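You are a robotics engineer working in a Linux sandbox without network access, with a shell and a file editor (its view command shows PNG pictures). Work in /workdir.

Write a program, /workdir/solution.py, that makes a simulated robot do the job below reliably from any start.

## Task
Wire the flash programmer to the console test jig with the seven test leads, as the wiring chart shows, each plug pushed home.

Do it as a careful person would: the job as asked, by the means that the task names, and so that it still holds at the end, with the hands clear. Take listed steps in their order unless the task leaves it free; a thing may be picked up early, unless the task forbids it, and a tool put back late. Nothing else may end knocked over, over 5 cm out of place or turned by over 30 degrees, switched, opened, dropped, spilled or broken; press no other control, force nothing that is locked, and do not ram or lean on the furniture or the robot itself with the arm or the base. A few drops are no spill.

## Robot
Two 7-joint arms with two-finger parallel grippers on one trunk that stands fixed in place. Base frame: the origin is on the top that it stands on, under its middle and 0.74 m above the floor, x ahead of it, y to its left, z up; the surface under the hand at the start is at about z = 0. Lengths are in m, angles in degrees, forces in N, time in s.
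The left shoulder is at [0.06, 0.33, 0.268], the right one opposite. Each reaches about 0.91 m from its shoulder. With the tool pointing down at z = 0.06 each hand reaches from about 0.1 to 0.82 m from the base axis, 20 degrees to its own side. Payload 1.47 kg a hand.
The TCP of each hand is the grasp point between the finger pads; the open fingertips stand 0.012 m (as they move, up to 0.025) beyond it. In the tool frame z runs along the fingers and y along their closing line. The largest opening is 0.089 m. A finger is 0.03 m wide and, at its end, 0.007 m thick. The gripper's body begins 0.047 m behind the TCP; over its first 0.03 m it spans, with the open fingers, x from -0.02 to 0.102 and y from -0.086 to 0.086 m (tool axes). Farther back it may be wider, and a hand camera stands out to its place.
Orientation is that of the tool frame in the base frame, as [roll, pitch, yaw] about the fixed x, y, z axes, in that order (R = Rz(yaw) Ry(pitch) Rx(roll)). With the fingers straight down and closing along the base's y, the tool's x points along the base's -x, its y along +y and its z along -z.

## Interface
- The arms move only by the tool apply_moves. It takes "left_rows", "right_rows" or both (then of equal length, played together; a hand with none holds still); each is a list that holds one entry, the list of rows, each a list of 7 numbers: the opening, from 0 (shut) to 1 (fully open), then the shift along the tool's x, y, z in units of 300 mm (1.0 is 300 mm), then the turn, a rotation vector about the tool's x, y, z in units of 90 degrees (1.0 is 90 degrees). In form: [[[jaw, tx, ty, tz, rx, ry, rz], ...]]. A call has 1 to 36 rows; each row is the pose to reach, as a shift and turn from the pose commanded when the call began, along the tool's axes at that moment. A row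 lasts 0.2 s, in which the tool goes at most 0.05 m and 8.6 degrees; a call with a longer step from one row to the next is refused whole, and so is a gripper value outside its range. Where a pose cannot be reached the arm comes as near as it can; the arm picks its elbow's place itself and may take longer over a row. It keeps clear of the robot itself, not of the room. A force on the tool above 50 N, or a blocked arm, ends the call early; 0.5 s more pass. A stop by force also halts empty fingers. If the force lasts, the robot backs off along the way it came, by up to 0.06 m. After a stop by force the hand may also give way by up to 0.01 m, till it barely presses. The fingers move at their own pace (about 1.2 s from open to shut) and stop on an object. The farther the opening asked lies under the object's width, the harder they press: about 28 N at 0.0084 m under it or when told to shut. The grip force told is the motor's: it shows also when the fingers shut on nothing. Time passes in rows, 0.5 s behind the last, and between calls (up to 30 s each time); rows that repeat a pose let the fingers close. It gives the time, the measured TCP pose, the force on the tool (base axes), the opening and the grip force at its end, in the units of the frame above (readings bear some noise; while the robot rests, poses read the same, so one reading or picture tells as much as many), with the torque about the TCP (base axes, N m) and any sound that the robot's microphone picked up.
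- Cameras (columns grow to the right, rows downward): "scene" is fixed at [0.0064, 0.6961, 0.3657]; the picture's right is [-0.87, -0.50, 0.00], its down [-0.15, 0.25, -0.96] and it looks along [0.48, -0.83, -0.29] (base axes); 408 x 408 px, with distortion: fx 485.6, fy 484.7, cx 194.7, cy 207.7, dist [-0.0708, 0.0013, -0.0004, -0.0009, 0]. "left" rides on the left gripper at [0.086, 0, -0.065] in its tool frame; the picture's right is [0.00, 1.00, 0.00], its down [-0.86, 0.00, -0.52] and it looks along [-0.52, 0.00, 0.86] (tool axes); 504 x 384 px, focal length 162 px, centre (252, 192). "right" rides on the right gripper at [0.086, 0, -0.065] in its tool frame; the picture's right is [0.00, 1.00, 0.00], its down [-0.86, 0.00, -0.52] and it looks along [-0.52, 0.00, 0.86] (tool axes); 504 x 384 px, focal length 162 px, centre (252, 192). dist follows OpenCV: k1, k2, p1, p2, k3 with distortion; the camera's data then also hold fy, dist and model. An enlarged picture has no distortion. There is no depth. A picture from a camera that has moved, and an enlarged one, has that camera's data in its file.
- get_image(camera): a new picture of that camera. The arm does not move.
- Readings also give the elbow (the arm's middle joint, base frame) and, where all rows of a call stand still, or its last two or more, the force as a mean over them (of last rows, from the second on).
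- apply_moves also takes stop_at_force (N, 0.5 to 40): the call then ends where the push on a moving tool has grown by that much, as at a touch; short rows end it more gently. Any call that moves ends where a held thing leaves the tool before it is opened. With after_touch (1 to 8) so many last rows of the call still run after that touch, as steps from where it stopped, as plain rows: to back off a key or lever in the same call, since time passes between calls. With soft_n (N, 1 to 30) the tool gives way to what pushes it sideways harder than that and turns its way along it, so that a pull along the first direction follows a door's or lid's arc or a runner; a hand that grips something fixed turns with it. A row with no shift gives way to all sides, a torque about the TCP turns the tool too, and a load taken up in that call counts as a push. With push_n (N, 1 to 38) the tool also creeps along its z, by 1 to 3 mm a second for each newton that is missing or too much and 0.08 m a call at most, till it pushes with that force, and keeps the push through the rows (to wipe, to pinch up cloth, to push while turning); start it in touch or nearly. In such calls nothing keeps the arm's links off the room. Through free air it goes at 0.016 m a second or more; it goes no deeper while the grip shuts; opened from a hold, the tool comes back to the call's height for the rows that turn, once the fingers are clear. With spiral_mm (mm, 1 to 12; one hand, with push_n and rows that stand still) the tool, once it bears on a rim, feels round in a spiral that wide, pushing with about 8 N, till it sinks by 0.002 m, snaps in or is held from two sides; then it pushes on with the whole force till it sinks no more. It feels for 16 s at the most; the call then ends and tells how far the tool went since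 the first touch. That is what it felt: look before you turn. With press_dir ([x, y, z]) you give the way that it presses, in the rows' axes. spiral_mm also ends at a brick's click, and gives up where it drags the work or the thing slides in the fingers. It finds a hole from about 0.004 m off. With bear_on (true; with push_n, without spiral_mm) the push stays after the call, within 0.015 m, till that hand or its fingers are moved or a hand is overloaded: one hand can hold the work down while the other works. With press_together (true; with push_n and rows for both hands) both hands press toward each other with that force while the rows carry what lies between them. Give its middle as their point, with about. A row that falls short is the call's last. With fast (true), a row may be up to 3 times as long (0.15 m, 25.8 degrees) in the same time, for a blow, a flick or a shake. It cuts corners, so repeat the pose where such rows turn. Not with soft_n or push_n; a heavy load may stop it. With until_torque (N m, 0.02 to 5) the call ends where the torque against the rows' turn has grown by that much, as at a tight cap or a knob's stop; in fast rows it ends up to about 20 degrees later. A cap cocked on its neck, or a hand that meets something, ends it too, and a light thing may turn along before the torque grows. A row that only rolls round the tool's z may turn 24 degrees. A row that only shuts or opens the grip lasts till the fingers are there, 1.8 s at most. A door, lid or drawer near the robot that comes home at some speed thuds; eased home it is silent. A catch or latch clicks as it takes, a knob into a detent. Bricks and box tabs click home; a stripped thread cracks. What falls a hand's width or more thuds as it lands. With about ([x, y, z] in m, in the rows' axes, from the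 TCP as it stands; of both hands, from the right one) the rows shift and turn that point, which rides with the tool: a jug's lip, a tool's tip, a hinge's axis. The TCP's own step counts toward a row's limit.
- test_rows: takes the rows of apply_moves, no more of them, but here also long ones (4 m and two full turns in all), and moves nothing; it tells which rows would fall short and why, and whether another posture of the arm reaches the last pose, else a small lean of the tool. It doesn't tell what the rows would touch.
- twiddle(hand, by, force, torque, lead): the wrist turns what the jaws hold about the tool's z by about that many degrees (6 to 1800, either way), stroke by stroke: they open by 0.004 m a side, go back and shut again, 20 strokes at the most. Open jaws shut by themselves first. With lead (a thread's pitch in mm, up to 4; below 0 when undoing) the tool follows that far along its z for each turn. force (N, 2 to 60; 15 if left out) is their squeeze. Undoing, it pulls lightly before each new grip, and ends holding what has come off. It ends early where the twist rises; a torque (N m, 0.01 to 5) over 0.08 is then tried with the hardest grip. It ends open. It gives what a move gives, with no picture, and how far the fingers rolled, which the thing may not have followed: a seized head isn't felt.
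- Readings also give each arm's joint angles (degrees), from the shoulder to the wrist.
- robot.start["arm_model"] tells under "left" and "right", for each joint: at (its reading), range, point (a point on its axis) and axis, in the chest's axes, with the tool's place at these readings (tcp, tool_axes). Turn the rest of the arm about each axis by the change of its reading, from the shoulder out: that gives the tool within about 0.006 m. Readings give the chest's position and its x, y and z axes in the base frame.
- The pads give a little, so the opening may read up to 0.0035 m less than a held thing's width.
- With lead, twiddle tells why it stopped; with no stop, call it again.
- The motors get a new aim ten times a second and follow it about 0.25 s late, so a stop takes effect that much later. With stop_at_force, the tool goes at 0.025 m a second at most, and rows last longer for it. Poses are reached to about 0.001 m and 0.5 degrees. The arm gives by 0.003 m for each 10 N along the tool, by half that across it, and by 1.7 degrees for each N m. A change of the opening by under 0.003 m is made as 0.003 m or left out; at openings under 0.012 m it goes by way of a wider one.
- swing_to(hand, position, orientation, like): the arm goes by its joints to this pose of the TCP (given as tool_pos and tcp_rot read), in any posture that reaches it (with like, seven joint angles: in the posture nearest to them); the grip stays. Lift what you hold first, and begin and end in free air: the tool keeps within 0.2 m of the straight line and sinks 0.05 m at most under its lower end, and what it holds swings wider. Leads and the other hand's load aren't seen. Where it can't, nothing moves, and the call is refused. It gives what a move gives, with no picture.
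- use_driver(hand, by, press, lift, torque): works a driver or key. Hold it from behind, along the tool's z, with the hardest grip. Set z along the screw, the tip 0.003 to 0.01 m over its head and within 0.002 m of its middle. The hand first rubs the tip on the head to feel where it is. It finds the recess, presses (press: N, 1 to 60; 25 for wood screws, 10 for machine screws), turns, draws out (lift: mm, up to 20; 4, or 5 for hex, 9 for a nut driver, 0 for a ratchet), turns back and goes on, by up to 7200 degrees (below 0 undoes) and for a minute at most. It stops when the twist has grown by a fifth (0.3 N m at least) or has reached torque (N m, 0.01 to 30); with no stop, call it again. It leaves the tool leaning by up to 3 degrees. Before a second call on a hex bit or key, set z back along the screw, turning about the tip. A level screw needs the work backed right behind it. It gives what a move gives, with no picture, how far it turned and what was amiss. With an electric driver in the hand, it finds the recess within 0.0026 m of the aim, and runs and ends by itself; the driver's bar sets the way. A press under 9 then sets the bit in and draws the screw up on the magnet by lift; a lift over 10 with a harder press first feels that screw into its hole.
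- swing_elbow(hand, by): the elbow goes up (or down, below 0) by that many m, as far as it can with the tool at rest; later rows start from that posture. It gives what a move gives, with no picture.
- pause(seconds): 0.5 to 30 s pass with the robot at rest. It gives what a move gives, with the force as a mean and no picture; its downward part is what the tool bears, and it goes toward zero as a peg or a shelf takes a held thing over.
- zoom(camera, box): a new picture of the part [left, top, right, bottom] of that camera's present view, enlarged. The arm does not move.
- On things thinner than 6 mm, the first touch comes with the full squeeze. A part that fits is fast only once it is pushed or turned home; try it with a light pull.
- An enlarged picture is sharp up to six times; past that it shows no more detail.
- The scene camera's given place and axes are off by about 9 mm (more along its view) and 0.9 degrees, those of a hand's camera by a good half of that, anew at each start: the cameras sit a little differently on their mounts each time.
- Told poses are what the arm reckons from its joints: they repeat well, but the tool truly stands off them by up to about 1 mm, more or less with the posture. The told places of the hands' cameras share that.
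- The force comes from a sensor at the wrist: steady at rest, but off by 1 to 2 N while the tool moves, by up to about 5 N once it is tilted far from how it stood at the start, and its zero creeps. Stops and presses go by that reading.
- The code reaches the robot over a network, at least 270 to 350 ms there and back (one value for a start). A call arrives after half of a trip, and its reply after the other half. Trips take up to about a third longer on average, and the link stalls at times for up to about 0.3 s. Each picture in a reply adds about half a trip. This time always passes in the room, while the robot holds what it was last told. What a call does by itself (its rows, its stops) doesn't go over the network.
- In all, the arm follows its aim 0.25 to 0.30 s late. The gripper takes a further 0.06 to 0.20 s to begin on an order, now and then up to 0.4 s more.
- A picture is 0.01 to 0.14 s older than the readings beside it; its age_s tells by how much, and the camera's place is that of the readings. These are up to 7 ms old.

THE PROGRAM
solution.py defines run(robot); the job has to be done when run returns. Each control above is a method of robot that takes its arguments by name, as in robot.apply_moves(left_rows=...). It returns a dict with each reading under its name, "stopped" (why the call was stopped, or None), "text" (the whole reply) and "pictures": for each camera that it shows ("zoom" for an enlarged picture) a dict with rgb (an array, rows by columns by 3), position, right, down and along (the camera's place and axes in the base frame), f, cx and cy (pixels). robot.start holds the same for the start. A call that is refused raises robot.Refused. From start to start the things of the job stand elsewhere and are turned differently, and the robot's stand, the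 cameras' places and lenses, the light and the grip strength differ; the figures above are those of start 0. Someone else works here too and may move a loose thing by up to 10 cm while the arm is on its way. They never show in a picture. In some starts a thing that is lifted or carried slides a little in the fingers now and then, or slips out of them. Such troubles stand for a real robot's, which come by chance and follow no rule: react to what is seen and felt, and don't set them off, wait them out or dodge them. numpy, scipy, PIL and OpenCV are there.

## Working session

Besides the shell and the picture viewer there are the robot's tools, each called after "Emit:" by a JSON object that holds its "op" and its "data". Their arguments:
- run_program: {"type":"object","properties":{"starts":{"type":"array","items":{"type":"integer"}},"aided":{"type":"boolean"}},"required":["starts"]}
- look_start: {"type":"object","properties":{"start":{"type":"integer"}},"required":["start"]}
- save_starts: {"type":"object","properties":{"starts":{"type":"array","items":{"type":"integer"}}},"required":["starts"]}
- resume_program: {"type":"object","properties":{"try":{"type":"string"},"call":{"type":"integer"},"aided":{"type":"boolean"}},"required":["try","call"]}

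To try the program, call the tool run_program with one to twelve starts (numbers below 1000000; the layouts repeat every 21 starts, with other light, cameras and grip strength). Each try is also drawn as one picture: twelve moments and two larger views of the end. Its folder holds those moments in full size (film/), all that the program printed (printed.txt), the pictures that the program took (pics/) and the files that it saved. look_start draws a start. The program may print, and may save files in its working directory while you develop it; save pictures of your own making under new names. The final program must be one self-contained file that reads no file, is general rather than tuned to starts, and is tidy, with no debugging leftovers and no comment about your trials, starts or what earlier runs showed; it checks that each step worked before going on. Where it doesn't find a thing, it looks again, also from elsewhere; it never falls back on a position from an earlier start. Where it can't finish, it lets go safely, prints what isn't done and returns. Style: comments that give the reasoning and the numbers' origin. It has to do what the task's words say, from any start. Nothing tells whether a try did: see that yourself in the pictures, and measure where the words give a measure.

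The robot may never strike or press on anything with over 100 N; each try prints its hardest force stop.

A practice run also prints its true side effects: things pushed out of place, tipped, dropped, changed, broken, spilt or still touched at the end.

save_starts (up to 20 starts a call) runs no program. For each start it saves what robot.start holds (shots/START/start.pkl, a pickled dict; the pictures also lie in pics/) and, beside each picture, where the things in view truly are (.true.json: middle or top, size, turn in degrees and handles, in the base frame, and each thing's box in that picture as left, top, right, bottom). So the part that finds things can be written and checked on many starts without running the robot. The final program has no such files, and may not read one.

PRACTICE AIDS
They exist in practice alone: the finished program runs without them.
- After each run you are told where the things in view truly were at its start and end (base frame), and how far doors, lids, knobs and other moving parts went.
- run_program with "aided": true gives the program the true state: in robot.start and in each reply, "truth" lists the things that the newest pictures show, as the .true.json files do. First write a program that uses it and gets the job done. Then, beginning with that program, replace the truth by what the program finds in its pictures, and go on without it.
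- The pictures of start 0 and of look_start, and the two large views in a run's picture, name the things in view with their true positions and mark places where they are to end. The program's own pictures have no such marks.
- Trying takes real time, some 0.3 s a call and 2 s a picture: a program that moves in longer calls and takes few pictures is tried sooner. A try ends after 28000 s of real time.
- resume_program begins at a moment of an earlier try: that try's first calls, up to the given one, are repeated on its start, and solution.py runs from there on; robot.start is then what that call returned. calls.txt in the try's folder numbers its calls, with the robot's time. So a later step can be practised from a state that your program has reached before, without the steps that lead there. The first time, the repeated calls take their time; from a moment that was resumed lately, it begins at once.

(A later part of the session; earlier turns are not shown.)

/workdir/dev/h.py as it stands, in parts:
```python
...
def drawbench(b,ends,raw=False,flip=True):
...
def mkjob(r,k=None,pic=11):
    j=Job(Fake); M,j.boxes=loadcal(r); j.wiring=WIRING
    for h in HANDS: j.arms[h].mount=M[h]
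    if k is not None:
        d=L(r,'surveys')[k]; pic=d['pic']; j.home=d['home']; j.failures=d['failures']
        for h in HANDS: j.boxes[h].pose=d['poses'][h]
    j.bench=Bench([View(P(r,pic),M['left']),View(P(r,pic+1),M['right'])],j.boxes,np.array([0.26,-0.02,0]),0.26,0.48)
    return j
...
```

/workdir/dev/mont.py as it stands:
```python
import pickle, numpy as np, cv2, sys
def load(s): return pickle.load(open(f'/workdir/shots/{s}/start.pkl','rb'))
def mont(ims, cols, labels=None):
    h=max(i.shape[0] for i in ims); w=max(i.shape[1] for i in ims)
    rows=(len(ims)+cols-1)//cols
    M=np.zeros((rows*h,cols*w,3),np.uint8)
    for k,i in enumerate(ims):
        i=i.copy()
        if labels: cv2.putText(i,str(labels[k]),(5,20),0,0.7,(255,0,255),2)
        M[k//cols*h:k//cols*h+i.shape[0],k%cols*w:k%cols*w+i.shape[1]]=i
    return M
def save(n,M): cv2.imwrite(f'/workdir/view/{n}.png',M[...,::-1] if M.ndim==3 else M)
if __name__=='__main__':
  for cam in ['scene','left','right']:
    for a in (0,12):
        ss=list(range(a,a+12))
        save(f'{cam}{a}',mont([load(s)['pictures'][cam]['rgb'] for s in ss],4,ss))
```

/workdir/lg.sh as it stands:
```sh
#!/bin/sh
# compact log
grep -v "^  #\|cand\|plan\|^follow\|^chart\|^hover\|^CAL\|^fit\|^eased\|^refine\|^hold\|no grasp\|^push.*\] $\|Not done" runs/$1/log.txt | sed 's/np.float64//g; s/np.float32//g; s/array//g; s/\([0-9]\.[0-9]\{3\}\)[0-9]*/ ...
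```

```bash
cd /workdir && sed -n 420,460p parts/60_job.py; cat parts/30_box.py parts/40_chart.py
```

```text
        self.park(arm)

    def work(self):
        self.prepare()
        for _ in range(32):
            if len(self.home) == 2 * len(COLOURS):
                break
            self.survey()
            step = self.choose()
            if step is None:
                break
            method, arguments = step
            arm, place = arguments[:2]
            note('STEP', method.__name__, arm.hand, arguments[1:])
            try:
                method(*arguments)
            except (Trouble, self.robot.Refused) as trouble:
                print(f"Trying again: {trouble}")
                self.failures.append(place)
                self.recover(arm, arguments[-1])
            self.park(arm)
        for arm in self.arms.values():
            self.inspect(arm)
        self.survey()


def run(robot):
    job = Job(robot)
    try:
        job.work()
    except (Trouble, robot.Refused) as trouble:
        print(f"Stopped: {trouble}")
    missing = [f"{colour} in the {BOX_NAMES[hand]}" for colour in COLOURS for hand in HANDS if (colour, hand) not in job.home]
    print(f"Not done: {', '.join(missing)}" if missing else "All fourteen plugs are home.")
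# ---------------------------------------------------------------- boxes

# Brightness of a socket against the distance from its middle (mm): a bright ring on the
# dark programmer, a black one on the cream jig, each round a dark hole.
RING_RADII = [0, 2.0, 2.2, 3.6, 3.8, 6.9, 7.1]
RING_SHADES = {"programmer": [0, 0, 0.5, 0.5, 1, 1, 0.15], "jig": [0.1, 0.1, 0.6, 0.6, 0, 0, 1]}
FACE_STEP = 0.00025         # pixel size of a rectified front face
TOP_STEP = 0.001            # and of a rectified top
LABEL_RISE = 0.0148         # a socket's name stands this far over it


def ring_template(name, step, half=0.0085):
    offsets = span(half, step) * 1000
    shades = np.interp(np.hypot(*np.meshgrid(offsets, offsets)), RING_RADII, RING_SHADES[name])
    return cv2.GaussianBlur(shades.astype(np.float32), (0, 0), 1.5)


class Box:
    """The programmer or the jig.  pose is x, y of its middle socket and the yaw in which plugs go in."""

    def __init__(self, name, pose):
        self.name, self.pose = name, np.array(pose, float)
        self.labels, self.top = [], None

    @property
    def yaw(self):
        return self.pose[2]

    @property
    def inward(self):
        return heading(self.yaw)

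    @property
    def rightward(self):
        return heading(self.yaw - 90)

    def socket(self, index):
        """The mouth of a socket, counted from the left."""
        return at_height(self.pose, SOCKET_Z) + (index - SOCKETS // 2) * SOCKET_PITCH * self.rightward

    def distance(self, points):
        """From points to the box, as seen from above."""
        offsets = points - at_height(self.pose, 0) - self.inward * BOX_DEPTH / 2
        return np.hypot(np.maximum(np.abs(offsets @ self.inward) - BOX_DEPTH / 2, 0),
                        np.maximum(np.abs(offsets @ self.rightward) - BOX_HALF_LENGTH, 0))

    def face(self, middle, half_width, half_height):
        return lattice(middle, self.rightward, -UP, span(half_width, FACE_STEP), span(half_height, FACE_STEP))

    def top_strip(self, margin=0.0):
        """The front of the top, which repeats the sockets' names in large letters."""
        return lattice(at_height(self.pose, BOX_TOP) + 0.010 * self.inward, self.rightward, -self.inward,
                       span(0.106 + margin, TOP_STEP), span(0.010 + margin, TOP_STEP))

    def memorise(self, views):
        """Keep the looks of the lettering.  Plugs never hide it, so the box can be found again by it."""
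        def merged(points):
            patches = [np.where(view.shows(points), view.grey(points), np.nan) for view in views
                       if view.shows(points).mean() > 0.7]
            # Leaning to the brighter pictures drops the black fingers, which hide a part in some.
            ranked = np.sort(np.nan_to_num([patch / np.nanmedian(patch) for patch in patches]), axis=0)
            return ranked[-2].astype(np.float32)

        self.labels = [merged(self.face(self.socket(index) + LABEL_RISE * UP, 0.013, 0.006))
                       for index in range(SOCKETS)]
        self.top = merged(self.top_strip())

    def spot(self, view, middle, template, reach):
        """Search the face round a point for a template: the score, and the point where it lies."""
        half_height, half_width = (np.array(template.shape) - 1) / 2 * FACE_STEP + reach
        score, (right, down) = best_match(view.grey(self.face(middle, half_width, half_height)), template)
        return score, middle + (right * self.rightward - down * UP) * FACE_STEP

    def sight(self, view, templates, rise, reach=0.012):
        """(socket, height over it, pixel) for each socket whose template is in plain view."""
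        found = [(index, *self.spot(view, self.socket(index) + rise * UP, template, reach))
                 for index, template in enumerate(templates)]
        return [(index, rise, view.project(point)) for index, score, point in found if score > 0.8]

    def sight_rings(self, view, reach=0.012):
        return self.sight(view, [ring_template(self.name, FACE_STEP)] * SOCKETS, 0.0, reach)

    def misses(self, view, sightings):
        """How far, in pixels, the sightings lie from where this pose puts them."""
        points = np.array([self.socket(index) + rise * UP for index, rise, _ in sightings])
        return view.project(points) - np.array([pixel for _, _, pixel in sightings])

    def follow(self, view):
        """Find the box again, roughly, in a view from high up; it may have been moved by a hand's width."""
        def lettering(image):
            return cv2.GaussianBlur(image, (0, 0), 1) - cv2.GaussianBlur(image, (0, 0), 4)

        def search(turn, reach):
            trial = Box(self.name, self.pose + [0, 0, turn])
            points = trial.top_strip(reach)
            # What is hidden is replaced by a faint chequer, which matches nothing.
            chequer = np.indices(points.shape[:2], np.float32).sum(0) % 2
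            image = np.where(view.shows(points) & ~view.behind_fingers(points), lettering(view.grey(points)), chequer)
            score, (right, down) = best_match(image, lettering(self.top)[3:-3])
            trial.pose[:2] += (right * trial.rightward - down * trial.inward)[:2] * TOP_STEP
            return score, trial.pose

        # Small shifts are left to the close views, which are the more exact.
        note('follow', self.name, search(0, 0.005)[0])
        stayed, _ = search(0, 0.005)
        if stayed < 0.6:
            score, pose = max((search(turn, 0.13) for turn in np.arange(-30, 31, 1.5)), key=lambda entry: entry[0])
            note('MOVED?', self.name, score, pose - self.pose)
            if score > max(0.55, stayed + 0.1):
                self.pose = pose

    def refine(self, view):
        """Fit the pose to the empty sockets and to the names over the sockets in a close view."""
        # The jig's numbers are narrow; cut to size, more of them show beside the fingers.
        labels = [label[:, 28:-28] if self.name == "jig" else label for label in self.labels]
        sightings = self.sight(view, labels, LABEL_RISE) + self.sight_rings(view)

        def misses(pose):       # the last entry holds the yaw where few sockets show
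            return np.r_[Box(self.name, pose).misses(view, sightings).ravel(), 0.3 * (pose[2] - self.yaw)]

        while len(sightings) >= 2:
            fit = least_squares(misses, self.pose, x_scale=[1e-3, 1e-3, 0.3])
            errors = np.linalg.norm(fit.fun[:-1].reshape(-1, 2), axis=1)
            note('refine', self.name, fit.x - self.pose, len(errors), errors.max())
            if errors.max() < 2:
                self.pose = fit.x
                return
            del sightings[errors.argmax()]
        raise Trouble(f"the {self.name} is not where it was")


def find_box(view, name):
    """Find a row of seven sockets anywhere in a picture: the box, and the sightings of its rings.

    The picture is laid on upright planes at several distances, where rings come out round; as
    their height is known, each ring found gives a place on the bench.
    """
    step, rings = 0.0006, []
    template = ring_template(name, step)
    for x in np.arange(0.10, 0.38, 0.015) + view.position[0]:
        plane = lattice(np.array([x, view.position[1], SOCKET_Z]), heading(-90), -UP, span(0.33, step), span(0.02, step))
        scores = cv2.matchTemplate(view.grey(plane), template, cv2.TM_CCOEFF_NORMED)
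        for row, column in np.argwhere((scores > 0.55) & (scores == ndimage.maximum_filter(scores, 15))):
            point = plane[row + len(template) // 2, column + len(template) // 2]
            rings.append((scores[row, column], view.on_level(view.project(point), SOCKET_Z)))
    kept = []
    for score, point in sorted(rings, key=lambda ring: -ring[0]):
        if all(np.linalg.norm(point - other) > 0.006 for _, other in kept):
            kept.append((score, point))
    scores, points = np.array([score for score, _ in kept]), np.array([point for _, point in kept])
    best_score, best = 0.7, None
    for left in points:
        for right in points:
            yaw = wrap(bearing(right - left) + 90)
            # Before the camera is corrected the row's length may be off by a tenth and more.
            if abs(yaw) < 35 and abs(np.linalg.norm(right - left) / (SOCKETS - 1) / SOCKET_PITCH - 1) < 0.15:
                near = np.linalg.norm(np.linspace(left, right, SOCKETS)[:, None] - points, axis=2) < 0.003
                row = (near * scores).max(1)
                if row.min() > 0 and row.mean() > best_score:
                    best_score, best = row.mean(), points[(near * scores).argmax(1)]
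    if best is None:
        raise Trouble(f"the {name} was not found")
    box = Box(name, [*best.mean(0)[:2], wrap(bearing(best[-1] - best[0]) + 90)])
    return box, [(index, 0.0, pixel) for index, pixel in enumerate(view.project(best))]


def fit_mount(box, mount, shots):
    """Fit the box's pose and the camera's mount to the rings of several (picture, sightings).

    Returns both and the scatter in pixels.  A weak pull towards the told mount, which is good to
    some 5 mm and 0.01 rad, settles what few pictures leave open.
    """
    def misses(values):
        trial = Box(box.name, values[:3])
        parts = [trial.misses(View(picture, values[3:]), sightings).ravel() for picture, sightings in shots]
        return np.concatenate(parts + [values[3:6] / 0.008, values[6:] / 0.012])

    fit = least_squares(misses, np.r_[box.pose, mount], loss="soft_l1", x_scale=[1e-3, 1e-3, 0.3] + [2e-3] * 6)
    return fit.x[:3], fit.x[3:], np.percentile(np.abs(fit.fun[:-6]), 85)



# ---------------------------------------------------------------- chart

def nearest_hue(hue):
    """For each pixel the index of the nearest of the leads' hues."""
    return np.argmin([np.abs(wrap(hue - known)) for known in HUES.values()], axis=0)


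def find_bars(rgb):
    """The two ends, in pixels, of each coloured bar of the chart."""
    paper = np.median(rgb[rgb.min(2) > np.percentile(rgb.min(2), 60)], axis=0)
    hue, saturation, value = cv2.split(cv2.cvtColor((rgb / paper).astype(np.float32), cv2.COLOR_RGB2HSV))
    bars = {}
    for index, colour in enumerate(HUES):
        mask = (nearest_hue(hue) == index) & (saturation > 0.35) & (value > 0.25)
        mask = ndimage.binary_closing(ndimage.binary_opening(mask, np.ones((5, 5))), np.ones((1, 121)))
        blobs, count = ndimage.label(mask)
        if not count:
            raise Trouble(f"the chart's {colour} bar was not found")
        rows, columns = np.nonzero(blobs == np.bincount(blobs.ravel())[1:].argmax() + 1)
        line = np.polyfit(columns, rows, 1)
        # The hand cameras see the chart upside down, so its left end has the larger column.
        bars[colour] = np.array([[column, np.polyval(line, column)] for column in (columns.max(), columns.min())])
    return bars


def word_shape(ink):
    """A word (bright on dark), cut to its outline and scaled to one size for comparing."""
    ink = ink - np.median(ink)
    blobs, _ = ndimage.label(ink > 0.45 * np.percentile(ink, 99.5))
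    rim = np.r_[0, blobs[0], blobs[-1], blobs[:, 0], blobs[:, -1]]
    rows, columns = np.nonzero(~np.isin(blobs, rim))
    if len(rows) < 20:
        return np.zeros(40 * 20)
    shape = cv2.resize(ink[rows.min():rows.max() + 1, columns.min():columns.max() + 1], (40, 20))
    shape = cv2.GaussianBlur(shape, (0, 0), 1.2).ravel()
    return (shape - shape.mean()) / np.linalg.norm(shape - shape.mean())


def read_chart(view, boxes):
    """The wiring, as {colour: {hand: socket}}.

    Each row of the chart has a socket's name, a bar in the lead's colour and a socket's number.
    The words are read by comparing them with those on the boxes, which are in the same type.
    """
    bars = find_bars(view.rgb)
    order = sorted(bars, key=lambda colour: -bars[colour][:, 1].mean())
    gaps = -np.diff([bars[colour][:, 1].mean() for colour in order])
    slots = np.r_[0, np.cumsum(np.round(gaps / max(gaps.min(), 1)))].astype(int)
    # Chart coordinates: a bar runs from 0 to 1, and rows lie 1 apart.
    to_picture, _ = cv2.findHomography(np.array([[end, slot] for slot in slots for end in (0.0, 1.0)]),
                                       np.vstack([bars[colour] for colour in order]))

    def cell(slot, left, right):
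        points = np.dstack(np.meshgrid(np.arange(left, right, 0.003), slot + span(0.5, 0.025)))
        pixels = cv2.perspectiveTransform(points, to_picture).astype(np.float32)
        return cv2.remap(view.rgb, pixels, None, cv2.INTER_LINEAR, borderMode=cv2.BORDER_REPLICATE).mean(2)

    columns = {"left": (-0.34, -0.02), "right": (1.04, 1.26)}
    names = {hand: np.array([word_shape(label if box.name == "programmer" else -label) for label in box.labels])
             for hand, box in boxes.items()}
    best_fit, wiring = 0.5, None
    # The black and the white row may lie above, between or below the coloured ones.
    for first in range(slots[-1] - SOCKETS + 1, 1):
        rows = range(first, first + SOCKETS)
        plain = sorted(set(rows) - set(slots), key=lambda slot: np.median(cell(slot, 0, 1)[12:-12]))
        colours = dict(zip([*slots, *plain], [*order, "black", "white"]))
        sockets, fit = {}, 1.0
        for hand in HANDS:
            likeness = np.array([word_shape(-cell(slot, *columns[hand])) for slot in rows]) @ names[hand].T
            pairs = linear_sum_assignment(likeness, maximize=True)
            sockets[hand], fit = pairs[1], min(fit, likeness[pairs].min())
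            note('chart', first, hand, likeness[pairs], np.sort(likeness, 1)[:, -2])
        if fit > best_fit:
            best_fit = fit
            wiring = {colours[slot]: {hand: int(sockets[hand][slot - first]) for hand in HANDS} for slot in rows}
    if wiring is None:
        raise Trouble("the chart could not be read")
    return wiring
```

```bash
cd /workdir && cat parts/50_bench.py; cat dev/rec.py dev/h.py dev/sub.py
```

```text
# ---------------------------------------------------------------- leads

# The spread between a lead's brightest and darkest channel, as a part of the bench's brightness.
CHROMAS = {"red": 0.7, "orange": 0.8, "yellow": 0.85, "green": 0.36, "blue": 0.5}
LINK = 0.006                # spacing of the points of a traced lead
LEAD_LINKS = round((CABLE_LENGTH - 2 * CONE_END) / LINK)
MAP_STEP = 0.001
# Corners of a plug's body and of the cone behind it; the body's edges are rounded off a little.
PLUG_PARTS = [np.array([[x, y * half, z * half] for x, half in ends for y in (-1, 1) for z in (-1, 1)])
              for ends in ([(BODY_HALF_LENGTH, 0.0052), (-BODY_HALF_LENGTH, 0.0052)],
                           [(-BODY_HALF_LENGTH, 0.004), (CONE_END, 0.0024)])]


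def bare_bench(rgb, visible, close):
    """The colour of the bench under a top view, and where things much bulkier than a plug lie on it.

    Leads are thin, so the median of a window is the bare bench there, with its light and shade.
    """
    filled = np.where(visible[..., None], rgb, np.median(rgb[visible][::7], axis=0).astype(np.uint8))
    if close:       # the hand's own shadow would pass for a bulky thing
        return cv2.medianBlur(rgb, 41).astype(np.float32) + 1, np.zeros_like(visible)
    coarse = cv2.resize(cv2.medianBlur(filled[::4, ::4].copy(), 33), rgb.shape[1::-1])
    ratio = (filled + np.float32(1)) / (coarse + np.float32(1))
    _, saturation, value = cv2.split(cv2.cvtColor(ratio, cv2.COLOR_RGB2HSV))
    unlike = ((saturation > 0.2) | (value < 0.6) | (value > 1.2)).astype(np.uint8)
    unlike = cv2.morphologyEx(unlike, cv2.MORPH_CLOSE, np.ones((3, 3)))
    cores, _ = ndimage.label(ndimage.uniform_filter(unlike.astype(np.float32), 35) > 0.8)
    bulky = (cores > 0) & (np.bincount(cores.ravel())[cores] > 100)
    bulky = ndimage.maximum_filter(bulky, 39)
    filled[bulky] = coarse[bulky]
    return cv2.medianBlur(filled, 45).astype(np.float32) + 1, bulky


def colour_shares(rgb, bench):
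    """How much of each pixel each lead's colour fills, from 0 to 1.

    Dividing by the bench's colour takes out the light, soft shadows and the camera's colour cast.
    """
    ratio = (rgb + np.float32(1)) / bench
    hue, saturation, value = cv2.split(cv2.cvtColor(ratio, cv2.COLOR_RGB2HSV))
    tint = np.clip((saturation - 0.1) / 0.12, 0, 1)
    nearest = nearest_hue(hue)
    shares = {colour: (nearest == index) * (np.abs(wrap(hue - known)) < 25) * tint * saturation * value / CHROMAS[colour]
              for index, (colour, known) in enumerate(HUES.items())}
    plain = np.clip((0.2 - saturation * value) / 0.1, 0, 1)
    shares["black"] = plain * (0.85 - value) / 0.45
    # White is 1.4 times as bright as the bench, unless the camera saturates first.
    shares["white"] = plain * (ratio.min(2) - 1.04) / np.clip(250 / bench.max(2) - 1.04, 0.15, 0.36)
    return {colour: np.clip(share, 0, 1).astype(np.float32) for colour, share in shares.items()}


def patch(position, yaw, back, front, half_width, step=0.002):
    """Points of a rectangle that lies along yaw, for one pose or many; the points are the last axis but one."""
    along, across = (grid.reshape(-1, 1) for grid in np.meshgrid(np.arange(back, front + 1e-6, step), span(half_width, step)))
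    return position[..., None, :] + along * heading(yaw)[..., None, :] + across * heading(yaw + 90)[..., None, :]


@dataclass
class End:
    """A loose end of a lead.  path runs from its plug's middle along the lead; yaw is where the pin points."""
    colour: str
    path: np.ndarray
    yaw: float
    seen: bool

    @property
    def position(self):
        return self.path[0]


class Bench:
    """A part of the bench as seen from above, laid out from pictures: rows run along x, columns along y."""

    def __init__(self, views, boxes, middle, half_depth, half_width):
        self.views, self.boxes = views, boxes
        self.points = lattice(at_height(middle, PLUG_HALF_WIDTH), heading(90), heading(0),
                              span(half_width, MAP_STEP), span(half_depth, MAP_STEP))
        self.shares = {colour: np.zeros(self.points.shape[:2], np.float32) for colour in COLOURS}
        self.bulky = np.zeros(self.points.shape[:2], bool)
        nearest = np.full(self.points.shape[:2], np.inf)
        for view in views:
            rgb, visible = view.sample(self.points), self.open_to(view)
            bench, bulky = bare_bench(rgb, visible, close=view.position[2] < 0.2)
            distance = np.where(visible, apart(self.points, view.position), np.inf)
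            for colour, share in colour_shares(rgb, bench).items():
                self.shares[colour] = np.where(distance < nearest, share * ~bulky, self.shares[colour])
            self.bulky = np.where(distance < nearest, bulky, self.bulky)
            nearest = np.minimum(nearest, distance)

    def open_to(self, view):
        """Where the picture shows the bench itself, not a box, what stands behind the boxes, or the robot."""
        clear = view.shows(self.points) & ~view.behind_fingers(self.points)
        for foot, radius in ROBOT_FEET:
            clear &= apart(self.points, foot) > radius
        for box in self.boxes.values():
            clear &= self.points[..., 0] < box.pose[0] + BOX_DEPTH
            clear &= box.distance(self.points - 0.02 * box.inward) > 0.018      # the deep shade at its ends
            for height in (0, BOX_TOP):
                clear &= box.distance(self.points + (view.position - self.points) * height / view.position[2]) > 0.002
        return clear

    def at(self, image, points):
        """An image of the map's size, read at points."""
        cells = (points - self.points[0, 0]) / MAP_STEP
        return ndimage.map_coordinates(image, [cells[..., 0], cells[..., 1]], order=1)

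    def plugs(self, colour):
        """(score, middle, yaw) of what looks like a loose plug of this colour, the best first."""
        share = self.shares[colour]
        thick = ndimage.uniform_filter(share, 9)
        near = ndimage.maximum_filter(share, 5)
        yaws = np.arange(0.0, 360, 6)[:, None]
        found = []
        for cell in np.argwhere((thick > 0.45) & (ndimage.gaussian_filter(share, 4) ==
                                                  ndimage.maximum_filter(ndimage.gaussian_filter(share, 4), 15))):
            middles = patch(self.points[tuple(cell)], yaws[:, 0], -0.010, 0.010, 0.002)

            def mean(image, back, front, half_width, aside=0.0):
                return self.at(image, patch(middles + aside * heading(yaws + 90), yaws, back, front, half_width)).mean(-1)

            # A body with bare flanks and front, a cone behind it and then the cable.
            scores = (mean(share, -0.011, 0.011, 0.004) - mean(share, 0.015, 0.021, 0.006) / 2
                      - mean(share, -0.012, 0.012, 0, 0.010) / 2 - mean(share, -0.012, 0.012, 0, -0.010) / 2
                      + (mean(share, -0.020, -0.014, 0.002) + mean(near, -0.045, -0.027, 0) - 2) / 4)
            best = np.unravel_index(scores.argmax(), scores.shape)
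            found.append((scores[best], middles[best], yaws[best[0], 0]))
        kept = []
        for entry in sorted(found, key=lambda entry: -entry[0]):
            if entry[0] > 0.25 and all(apart(entry[1], other[1]) > 0.011 for other in kept):
                kept.append(entry)
        return kept

    def trace(self, colour, start, yaw):
        """Follow a cable from the middle of its plug: the points, and how clearly it shows at each.

        A beam search keeps many ways open, so it bridges the stretches that other leads hide.
        """
        ridge = np.clip(2 * (self.shares[colour] - ndimage.uniform_filter(self.shares[colour], 15)), 0, 1)
        ridge = ndimage.gaussian_filter(ridge, 0.7)
        turns = np.array([0.0, -6, 6, -15, 15, -28, 28])
        paths = (start - np.arange(4)[:, None] * LINK * heading(yaw))[None]
        ways, totals = np.array([yaw + 180.0]), np.zeros(1)
        while paths.shape[1] <= LEAD_LINKS:
            new_ways = ways[:, None] + turns
            steps = LINK * heading(new_ways)
            ends = paths[:, -1:] + steps
            new_totals = (totals[:, None] + self.at(ridge, ends) + self.at(ridge, ends - steps / 2)
                          - (turns / 30) ** 2).ravel()
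            order = np.argsort(-new_totals)
            states = np.round(np.column_stack([ends.reshape(-1, 3)[:, :2] / 0.002, new_ways.ravel() / 12]))[order]
            chosen = order[np.sort(np.unique(states @ [1e6, 1e3, 1], return_index=True)[1])[:120]]
            paths = np.concatenate([paths[chosen // len(turns)], ends.reshape(-1, 1, 3)[chosen]], axis=1)
            ways, totals = new_ways.ravel()[chosen], new_totals[chosen]
        return paths[0], self.at(self.shares[colour], paths[0])

    def loose_ends(self, colour, plugged):
        """The loose ends of a lead; plugged lists (middle, yaw) of those of its plugs that sit in a socket."""
        plugs, rated = self.plugs(colour)[:7], []
        for score, middle, yaw in plugs:
            path, strength = self.trace(colour, middle, yaw)
            shown = np.mean(strength[4:40] > 0.25)
            # A true plug has a cable that leads away from it, best of all to the other plug.
            meets = any(apart(path[-1], other[-2]) < 0.05 < apart(middle, other[-2]) for other in plugs + plugged)
            note('   cand', colour, score, middle, yaw, shown, meets)
            if shown > 0.4 and apart(path[:40][strength[:40] > 0.25], middle).max() > 0.09:
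                rated.append((score + shown / 2 + meets / 2, End(colour, path, yaw, True)))
        ends = [end for _, end in sorted(rated, key=lambda entry: -entry[0])][:2 - len(plugged)]
        if len(ends) + len(plugged) == 1:
            ends.append(self.far_end(colour, *(plugged[0] if plugged else (ends[0].position, ends[0].yaw))))
        return ends

    def far_end(self, colour, middle, yaw):
        """The end whose plug is hidden, traced from the other one; past the last that shows it runs straight on."""
        view = min(self.views, key=lambda view: apart(view.position, middle))
        path, _ = self.trace(colour, view.on_level(view.project(middle), PLUG_HALF_WIDTH), yaw)
        return End(colour, path[::-1], bearing(path[-1] - path[-3]), False)

    def fit_plug(self, colour, middle, yaw):
        """Refine a plug's middle and yaw by laying its outline, as this camera sees it, over its colour."""
        view, share, fine = self.views[0], self.shares[colour], 4
        window = lattice(view.on_level(view.project(middle), PLUG_HALF_WIDTH), heading(90), heading(0),
                         span(0.036, MAP_STEP / fine), span(0.036, MAP_STEP / fine))
        gain = self.at(share, window) - 0.4

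        def loss(change):
            mask = np.zeros(gain.shape, np.uint8)
            axes = Rotation.from_euler("z", yaw + 3 * change[2], degrees=True)
            for part in PLUG_PARTS:
                seen = view.on_level(view.project(middle + at_height(change, 0) / 1000 + axes.apply(part)), PLUG_HALF_WIDTH)
                corners = np.round((seen - window[0, 0])[:, 1::-1] / MAP_STEP * fine * 16).astype(np.int32)
                cv2.fillConvexPoly(mask, cv2.convexHull(corners), 255, cv2.LINE_AA, 4)
            return -np.sum(mask * gain)

        simplex = np.vstack([np.zeros(3), 2 * np.eye(3)])
        change = minimize(loss, np.zeros(3), method="Nelder-Mead", options={"initial_simplex": simplex, "maxfev": 150}).x
        return middle + at_height(change, 0) / 1000, yaw + 3 * change[2]

    def fit_cable(self, colour, point, yaw):
        """The nearest straight stretch of cable as long as a finger is wide: strength, middle and yaw."""
        yaws = yaw + span(30, 3)[:, None]
        middles = point + span(0.012, 0.0005)[:, None] * heading(yaw + 90)
        scores = self.at(ndimage.gaussian_filter(self.shares[colour], 1), patch(middles, yaws, -0.015, 0.015, 0)).mean(-1)
        turn, shift = np.unravel_index(scores.argmax(), scores.shape)
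        return scores.max(), middles[shift], yaws[turn, 0]

    def clearance(self, colour, own):
        """A map of the distance to the nearest other thing; near the points own, that colour does not count."""
        mine = np.zeros(self.points.shape[:2], np.uint8)
        cells = np.round((own - self.points[0, 0])[:, 1::-1] / MAP_STEP).astype(np.int32)
        cv2.polylines(mine, [cells], False, 1, 22)
        taken = self.bulky.copy()
        for other, share in self.shares.items():
            blobs, _ = ndimage.label(share > 0.4, np.ones((3, 3)))
            if other in HUES:
                taken |= (blobs > 0) & ~((other == colour) & (mine > 0))
            else:
                # Shadows and glints keep close to the lead; another lead also shows farther off.
                reach = np.bincount(blobs[mine == 0], minlength=blobs.max() + 1)
                taken |= (blobs > 0) & (reach[blobs] > 25) & ~((other == colour) & (mine > 0))
        return ndimage.distance_transform_edt(~taken) * MAP_STEP



# ---- development recorder (not part of the final program)
import time as _time, builtins as _b
_log = open('log.txt', 'w')
np.set_printoptions(precision=4, suppress=True, linewidth=200)
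def note(*a):
    _log.write(' '.join(('%.4f' % x if isinstance(x, (float, np.floating)) else str(x)) for x in a) + '\n'); _log.flush()
def print(*a):
    note('PRINT', *a)
    if str(a[0]).startswith(('Not', 'All')): _b.print(*a)
class _Rec:
    def __init__(s, r): s._r = r; s.start = r.start; s.Refused = r.Refused; s.n = 0; s.pics = 0; s.t0 = _time.time(); s.cpu = _time.process_time()
    def __getattr__(s, name):
        f = getattr(s._r, name)
        def g(**kw):
            c = _time.process_time() - s.cpu
            try: r = f(**kw)
            except s._r.Refused as e:
                note('  REFUSED', name, str(e)[:300]); raise
            s.n += 1; s.cpu = _time.process_time()
            if name in ('zoom', 'get_image'):
                note(f'  #{s.n} pic {s.pics} {kw["camera"]} {kw.get("box")} cpu {c:.1f}'); s.pics += 1
            elif 'time' in r:
                h = kw.get('hand') or ('left' if 'left_rows' in kw else 'right')
                ex = [l for l in r['text'].split('\n') if not l.startswith(('left_', 'right_', 'chest', 'time', 'left joints', 'right joints', 'stops so'))]
                note(f'  #{s.n} {name[:5]} {h[0]} t={r["time"]} real={_time.time()-s.t0:.0f} cpu {c:.1f}', r[h+'_tool_pos'], r[h+'_tcp_rot'], 'F', r.get(h+'_mean force', r[h+'_wrist_force']), 'w', r[h+'_grip_width'], 'el', r[h+'_elbow'][1], 'j7', r[h+'_joint angles'][6], [e[:110] for e in ex] or '')
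            return r
        return g
_run = run
def run(robot):
    try: _run(_Rec(robot))
    except BaseException:
        import traceback; note(traceback.format_exc()); raise
_dumps = []
def dump(job):
    import pickle
    if not _dumps:
        pickle.dump(({h: a.mount for h, a in job.arms.items()}, {h: (b.pose, b.labels, b.top) for h, b in job.boxes.items()}), open('cal.pkl', 'wb'))
    _dumps.append(dict(pic=job.robot.pics - 2, poses={h: b.pose.copy() for h, b in job.boxes.items()}, home=set(job.home), failures=list(job.failures), wiring=job.wiring))
    pickle.dump(_dumps, open('surveys.pkl', 'wb'))
    note('SURVEY', len(_dumps) - 1, 'home', len(job.home))
import sys,glob,json,pickle,os,re,time
sys.path.insert(0,'/workdir/dev')
from mont import mont,save
import numpy as np, cv2
np.set_printoptions(precision=4,suppress=True,linewidth=200)
def note(*a):
    if os.environ.get('NOTE'): print(*a)
for _f in sorted(glob.glob('/workdir/parts/*.py')): exec(compile(open(_f).read(),_f,'exec'))
def L(run,n): return pickle.load(open(f'/workdir/runs/{run}/{n}.pkl','rb'))
def picfiles(run): return sorted([f for f in glob.glob(f'/workdir/runs/{run}/pics/*.png') if not os.path.basename(f).startswith('000_')],key=lambda f:int(os.path.basename(f).split('_')[0]))
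def P(run,k):
    f=picfiles(run)[k]; d=json.load(open(f[:-4]+'.json')); d['rgb']=np.ascontiguousarray(cv2.imread(f)[...,::-1]); return d
def arr(s): return np.array([float(x) for x in s.replace(',',' ').split()])
def cal(run):
    out={}
    for l in open(f'/workdir/runs/{run}/log.txt'):
        if l.startswith('CAL'):
            a=re.findall(r'\[([^\]]*)\]',l); out[l.split()[1]]=(arr(a[0]),arr(a[1]))
    return out
def loadcal(r):
    M,B=L(r,'cal'); boxes={}
    for h,n in (('left','programmer'),('right','jig')):
        b=Box(n,B[h][0]); b.labels,b.top=B[h][1:]; boxes[h]=b
    return M,boxes
RGB=dict(red=(255,0,0),orange=(255,140,0),yellow=(255,255,0),green=(0,200,0),blue=(0,80,255),black=(0,0,0),white=(255,255,255))
def drawbench(b,ends,raw=False,flip=True):
    im=np.full(b.points.shape,128.)
    for c in COLOURS: im+=b.shares[c][...,None]*(np.array(RGB[c])-128)
    im=np.clip(im,0,255).astype(np.uint8)
    if raw:
        im=b.views[0].sample(b.points)
        if len(b.views)>1: im=np.where(b.points[...,1:2]>0,im,b.views[1].sample(b.points))
        im=np.ascontiguousarray(im)
    px=lambda p: tuple(int(x) for x in np.round((p-b.points[0,0])[1::-1]/MAP_STEP))
    for e in ends:
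        for p in e.path[:45:2]: cv2.circle(im,px(p),1,(255,0,255),-1)
        cv2.circle(im,px(e.position),14,(255,0,255) if e.seen else (0,255,255),1); cv2.line(im,px(e.position),px(e.position+0.035*heading(e.yaw)),(0,255,255),1)
    return np.ascontiguousarray(im[::-1,::-1]) if flip else im
def dump(job): pass
WIRING={'black': {'left': 0, 'right': 2}, 'red': {'left': 1, 'right': 0}, 'orange': {'left': 2, 'right': 4}, 'yellow': {'left': 3, 'right': 1}, 'green': {'left': 4, 'right': 6}, 'blue': {'left': 5, 'right': 3}, 'white': {'left': 6, 'right': 5}}
class Fake:
    start=pickle.load(open('/workdir/shots/0/start.pkl','rb'))
    class Refused(Exception): pass
def mkjob(r,k=None,pic=11):
    j=Job(Fake); M,j.boxes=loadcal(r); j.wiring=WIRING
    for h in HANDS: j.arms[h].mount=M[h]
    if k is not None:
        d=L(r,'surveys')[k]; pic=d['pic']; j.home=d['home']; j.failures=d['failures']
        for h in HANDS: j.boxes[h].pose=d['poses'][h]
    j.bench=Bench([View(P(r,pic),M['left']),View(P(r,pic+1),M['right'])],j.boxes,np.array([0.26,-0.02,0]),0.26,0.48)
    return j
def pics_of(run,box):
    return [(int(l.split()[2]),l.split()[3]) for l in open(f'/workdir/runs/{run}/log.txt') if ' pic ' in l and str(list(box)) in l]
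def sub(f,a,b):
    s=open(f).read(); assert s.count(a)==1,(f,s.count(a),a); open(f,'w').write(s.replace(a,b))
def cut(f,a,b,new):
    s=open(f).read(); i=s.index(a); k=s.index(b,i) if b else len(s); open(f,'w').write(s[:i]+new+s[k:])
H,A,B,C,N,J=['/workdir/parts/'+n+'.py' for n in ('10_head','20_arm','30_box','40_chart','50_bench','60_job')]
```

```bash
cd /workdir && cat dev/e8.py dev/e11.py; ls runs/015_start0 runs/015_start0/film; ls view | tail -20
```

```text
from dev.h import *
from scipy.spatial import cKDTree
import itertools
def bx(x0,x1,y,z0,z1,s=0.004): 
    g=np.stack(np.meshgrid(np.linspace(x0,x1,max(2,int((x1-x0)/s))),np.linspace(-y,y,max(2,int(2*y/s))),np.linspace(z0,z1,max(2,int((z1-z0)/s)))),-1).reshape(-1,3); return g
def hand(op):
    f=[bx(-0.016,0.016,np.interp(z,[-0.027,-0.019,-0.01,0.0175,0.025],[0.027,0.0215,0.0165,0.013,0.007])+op/2,z,z+1e-4) for z in np.linspace(-0.027,0.025,14)]
    p=[bx(-0.008,0.008,0.054+op/4,-0.06,-0.038)]
    a=np.linspace(0,2*np.pi,72)
    se=lambda c:np.sign(c)*np.abs(c)**0.8
    for z in np.arange(-0.047,-0.27,-0.005):
        A,B=(np.interp(z,[-0.09,-0.047],[0.0375,0.028]),0.055) if z>-0.147 else (0.0375,0.052) if z>-0.18 else (0.047,0.047)
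        p.append(np.c_[A*se(np.cos(a)),B*se(np.sin(a)),0*a+z])
    p+= [bx(-0.05,-0.03,0.0225,-0.117,-0.077),bx(0.068,0.104,0.014,-0.085,-0.047),bx(0.03,0.07,0.006,-0.12,-0.08)]
    return np.vstack(f),np.vstack(p)
pl=np.vstack(hand(0.019))@tool_down(0).T+[-0.018,0,0.051]; T=cKDTree(pl)
F,B=hand(0)
def ev(th,ph,yaw,xh,dy):
    ax=Rotation.from_euler('XY',[th,ph],degrees=True).as_matrix()@tool_down(yaw)
    f,b=F@ax.T,B@ax.T; tip=FINGERTIP*ax[:,2]; o=np.array([xh,-dy,0.055+tip[2]-f[:,2].min()])-tip
    f,b=f+o,b+o
    return T.query(np.vstack([f,b])[::2])[0].min(), b[:,2].min()-0.055, ((0.10+0.577*b[:,2]-b[:,0])*0.866).min(), f[f[:,2].argmin()]
if __name__=='__main__':
  for xh in (0.035,0.05,0.06):
    res=[(min(r[:3]),th,ph,yaw,np.array(r[:3]),r[3]) for th in (20,25,30,35,40) for ph in (0,10,15,20,25) for yaw in (0,15,30,45,60) for r in [ev(th,ph,yaw,xh,0.008)]]
    for r in sorted(res,key=lambda r:-r[0])[:6]: print(xh,r[1:])
from dev.h import *
j=Job(Fake); arm=j.arms['right']
pp,pa=np.array([0.375,-0.24,0.29]),tool_down(0,-16)
q0=arm.elbow_up(pp,pa)
def path(q,p0,a0,p1,a1,n=9):
    turn=Rotation.from_matrix(a1@a0.T).as_rotvec(); out=[]
    for t in np.linspace(0,1,n): q=arm.inverse(q,p0+t*(p1-p0),Rotation.from_rotvec(t*turn).as_matrix()@a0); out.append(q)
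    return np.array(out)
arm.limits=arm.limits*1.2
for name,px,py,idx,off in (('1 e5 BAD',0.455,0.155,5,(.06,.04)),('14:1 e5 ok',0.455,0.155,5,(.09,.06)),('1 e0 BAD',0.455,0.155,0,(.06,.04)),('1 e2 ok',0.455,0.155,2,(.06,.04)),('0 e0 ok',0.455,0.055,0,(.06,.04)),('8 e2 ok',0.405,0.205,2,(.06,.04)),('8 e6 BAD',0.405,0.205,6,(.06,.04))):
    box=Box('x',[px,py,0]); inb=box.rightward; beside=(box.socket(idx)-box.socket(3))@inb+0.075
    axes=tool_down(32,-10,34)
    spot=at_height(box.pose,0.067)+np.clip(beside,.05,.1)*inb+(0.025 if beside<0.12 else 0.055)*box.inward-FINGERTIP*axes[:,2]
    Q=path(q0,pp,pa,spot+off[0]*inb+off[1]*UP,axes); print(name,np.round(Q[:,6]),np.round(Q[-1]))
# contact postures
def posture(p,rot,ely,j7):
    ax=Rotation.from_euler('xyz',rot,degrees=True).as_matrix()
    def res(q):
        t,a,P_,_=arm.forward(q); return np.r_[(t-p)*100,Rotation.from_matrix(a@ax.T).as_rotvec()*20,(P_[3,1]-ely)*100,(q[6]-j7)*0.02]
    f=least_squares(res,[60,-25,-45,110,-10,80,j7]); _,_,P_,D=arm.forward(f.x); print(np.round(f.x),f.cost,P_[3],D[3],P_[4],D[4])
posture([0.3747,-0.2402,0.2903],[-180,-16,179.7],-0.434,-150)
posture([0.5328,-0.0878,0.2284],[145.3,-3.2,-152.7],-0.4749,-162.7)
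posture([0.4927,-0.0866,0.2295],[146.7,-2.4,-141.9],-0.484,-165.8)
posture(pp,[-180,-16,180],-0.342,-166)
runs/015_start0:
cal.pkl
calls.txt
film
film.png
log.txt
pics
printed.txt
solution.py
surveys.pkl

runs/015_start0/film:
00_0s.png
01_35s.png
02_79s.png
03_122s.png
04_185s.png
05_265s.png
06_375s.png
07_532s.png
08_735s.png
09_868s.png
10_1015s.png
11_1137s.png
a.png
b.png
grip.png
left0.png
left12.png
right0.png
right12.png
room.png
scene0.png
scene12.png
tops.png
v.png
```

View /workdir/start0/pics/000_scene.png

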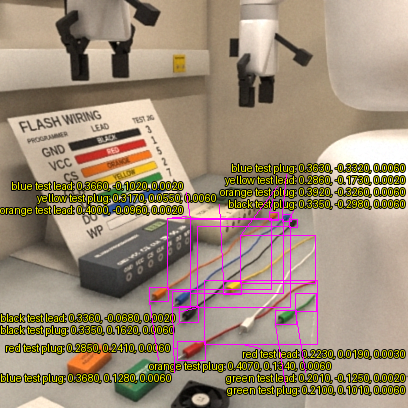

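```bash
cd /workdir && ./lg.sh 015_start0 100 | head -30; cat > dev/e12.py <<'E'
from dev.h import *
ims=[]
for r in ('015_start0','015_start1','015_start3','015_start8','015_start9','015_start12'):
    j=mkjob(r,0); ims.append(cv2.resize(drawbench(j.bench,[],raw=True),None,fx=0.72,fy=0.72))
save('a',mont(ims,2))
E
cat dev/mont.py; python -m dev.e12
```

```text
S0 home 0 connect left [0.408 0.132 ] yaw=90.0 'orange' e2:0.007 SNAP 
S1 home 1 connect right [ 0.394 -0.311 ] yaw=276.0 roll=10 depth=0.023 'orange' e4:0.006 SNAP !!: the left elbow would swing out too far MOVED? programmer 0.429 [-0.001 -0.001 1.5 ] 
S2 home 2 connect left [0.368 0.113 ] yaw=90.0 'blue' !!: the blue plug is no longer there 
S3 home 2 connect left [0.368 0.125 ] yaw=90.0 'blue' e5:0.005 SNAP 
S4 home 3 connect right [ 0.364 -0.342 ] yaw=258.0 'blue' e3:0.006 SNAP !!: the left elbow would swing out too far 
S5 home 4 connect right [ 0.335 -0.296 ] yaw=276.0 'black' e2:0.006 SNAP !!: the left elbow would swing out too far 
S6 home 5 connect left [0.319 0.022] yaw=72.0 depth=0.023 flat=False_ 'black' !!: the left hand met something on its way down 
S7 home 5 connect left [0.336 0.16 ] yaw=84.0 'black' e0:0.007 SNAP 
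S8 home 6 connect left [0.316 0.051] yaw=78.0 'yellow' e3:0.007 SNAP 
S9 home 7 connect left [0.284 0.238] yaw=78.0 'red' e1:0.007 SNAP 
S10 home 8 draw right [ 0.282 -0.264] -99.000 [ 0.34 -0.21 ] 'yellow' cable 0.877 [ 0.281 -0.264] -99.000 
S11 home 8 connect right [ 0.307 -0.250] yaw=228.0 'yellow' e1:0.003 e1:0.005 !!: the left elbow would swing out too far put down yaw=-30.0 depth=0.023 0.725 MOVED? programmer 0.403 [-0.003 -0.001 3. ] 
S12 home 8 draw left [0.318 0.054 ] 18.000 [ 0.2 -0.05 ] 'yellow' !!: the left elbow would swing out too far 
S13 home 8 draw right [0.299 0.041] 14.999 [ 0.18 -0.06 ] 'yellow' cable 0.886 [0.298 0.043] 198.000 
S14 home 8 draw left [0.318 0.085] 19.5 [ 0.2 -0.05 ] 'red' cable 0.866 [0.318 0.085] 202.500 MOVED? programmer 0.886 [-0.012 -0.010 10.5 ] 
S15 home 8 connect right [0.312 0.024 ] yaw=30.0 depth=0.023 flat=False_ 'red' put down yaw=-30.0 depth=0.023 0.755 
S16 home 8 connect right [ 0.286 -0.175] yaw=12.0 'yellow' e1:0.002 e1:0.005 !!: the left elbow would swing out too far put down yaw=-60.0 depth=0.023 0.711 MOVED? programmer 0.461 [-0.000 -0.001 0. ] 
S17 home 8 connect right [ 0.347 -0.105] yaw=12.0 'yellow' e1:0.007 !!: the left elbow would swing out too far put down yaw=-30.0 depth=0.023 0.675 
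S18 home 8 connect right [ 0.290 -0.200] yaw=342.0 'yellow' e1:0.005 !!: the left elbow would swing out too far put down yaw=-60.0 depth=0.023 0.737 
S19 home 8 connect right [ 0.351 -0.106] yaw=6.0 'yellow' e1:0.007 SNAP !!: the left elbow would swing out too far MOVED? programmer 0.456 [-0.000 -0.001 0. ] 
S20 home 9 draw right [ 0.180 -0.117 ] -67.503 [0.36 0.05 ] 'white' cable 0.739 [ 0.181 -0.116] -67.503 MOVED? programmer 0.463 [-0.000 -0.001 0. ] 
S21 home 9 connect right [ 0.255 -0.136] yaw=234.0 depth=0.023 flat=False_ 'white' put down yaw=-135.0 depth=0.023 0.832 MOVED? programmer 0.465 [-0.000 -0.001 0. ] 
S22 home 9 connect left [0.293 0.038 ] yaw=180.0 depth=0.023 flat=False_ 'white' !!: the left hand fell short of its aim 
S23 home 9 draw right [0.169 0.032] 23.999 [ 0.28 -0.17 ] 'red' cable 0.870 [0.169 0.032] 204.000 
S24 home 9 connect right [ 0.257 -0.184 ] yaw=234.0 depth=0.023 'white' e5:0.001 e5:0.001 e5:0.005 !!: the left elbow would swing out too far put down yaw=-30.0 depth=0.023 0.836 MOVED? programmer 0.433 [ 0.001 -0.000 -1.5 ] 
S25 home 9 connect right [ 0.348 -0.302] yaw=324.0 'white' e5:0.007 SNAP !!: the left elbow would swing out too far MOVED? programmer 0.415 [-0.000 -0.001 0. ] 
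S26 home 10 draw right [ 0.335 -0.241] -54.000 [0.35 0.05 ] 'white' cable 0.884 [ 0.335 -0.240] -57.000 !!: the right hand met something on its way down MOVED? programmer 0.417 [-0.000 -0.001 0. ] 
S27 home 10 draw right [ 0.335 -0.241] -55.498 [0.36 0.05 ] 'white' cable 0.885 [ 0.334 -0.241] -58.499 MOVED? programmer 0.302 [ 0.013 -0.035 -15. ] MOVED? jig 0.470 [ 0.057 0.102 -19.5 ] 
S28 home 10 draw left [0.189 0.053] 85.501 [0.16 0.02 ] 'green' cable 0.848 [0.188 0.053] 82.501 MOVED? programmer 0.894 [0.005 0.002 3. ] MOVED? jig 0.420 [0.113 0.095 4.5 ] 
import pickle, numpy as np, cv2, sys
def load(s): return pickle.load(open(f'/workdir/shots/{s}/start.pkl','rb'))
def mont(ims, cols, labels=None):
    h=max(i.shape[0] for i in ims); w=max(i.shape[1] for i in ims)
    rows=(len(ims)+cols-1)//cols
    M=np.zeros((rows*h,cols*w,3),np.uint8)
    for k,i in enumerate(ims):
        i=i.copy()
        if labels: cv2.putText(i,str(labels[k]),(5,20),0,0.7,(255,0,255),2)
        M[k//cols*h:k//cols*h+i.shape[0],k%cols*w:k%cols*w+i.shape[1]]=i
    return M
def save(n,M): cv2.imwrite(f'/workdir/view/{n}.png',M[...,::-1] if M.ndim==3 else M)
if __name__=='__main__':
  for cam in ['scene','left','right']:
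    for a in (0,12):
        ss=list(range(a,a+12))
        save(f'{cam}{a}',mont([load(s)['pictures'][cam]['rgb'] for s in ss],4,ss))
```

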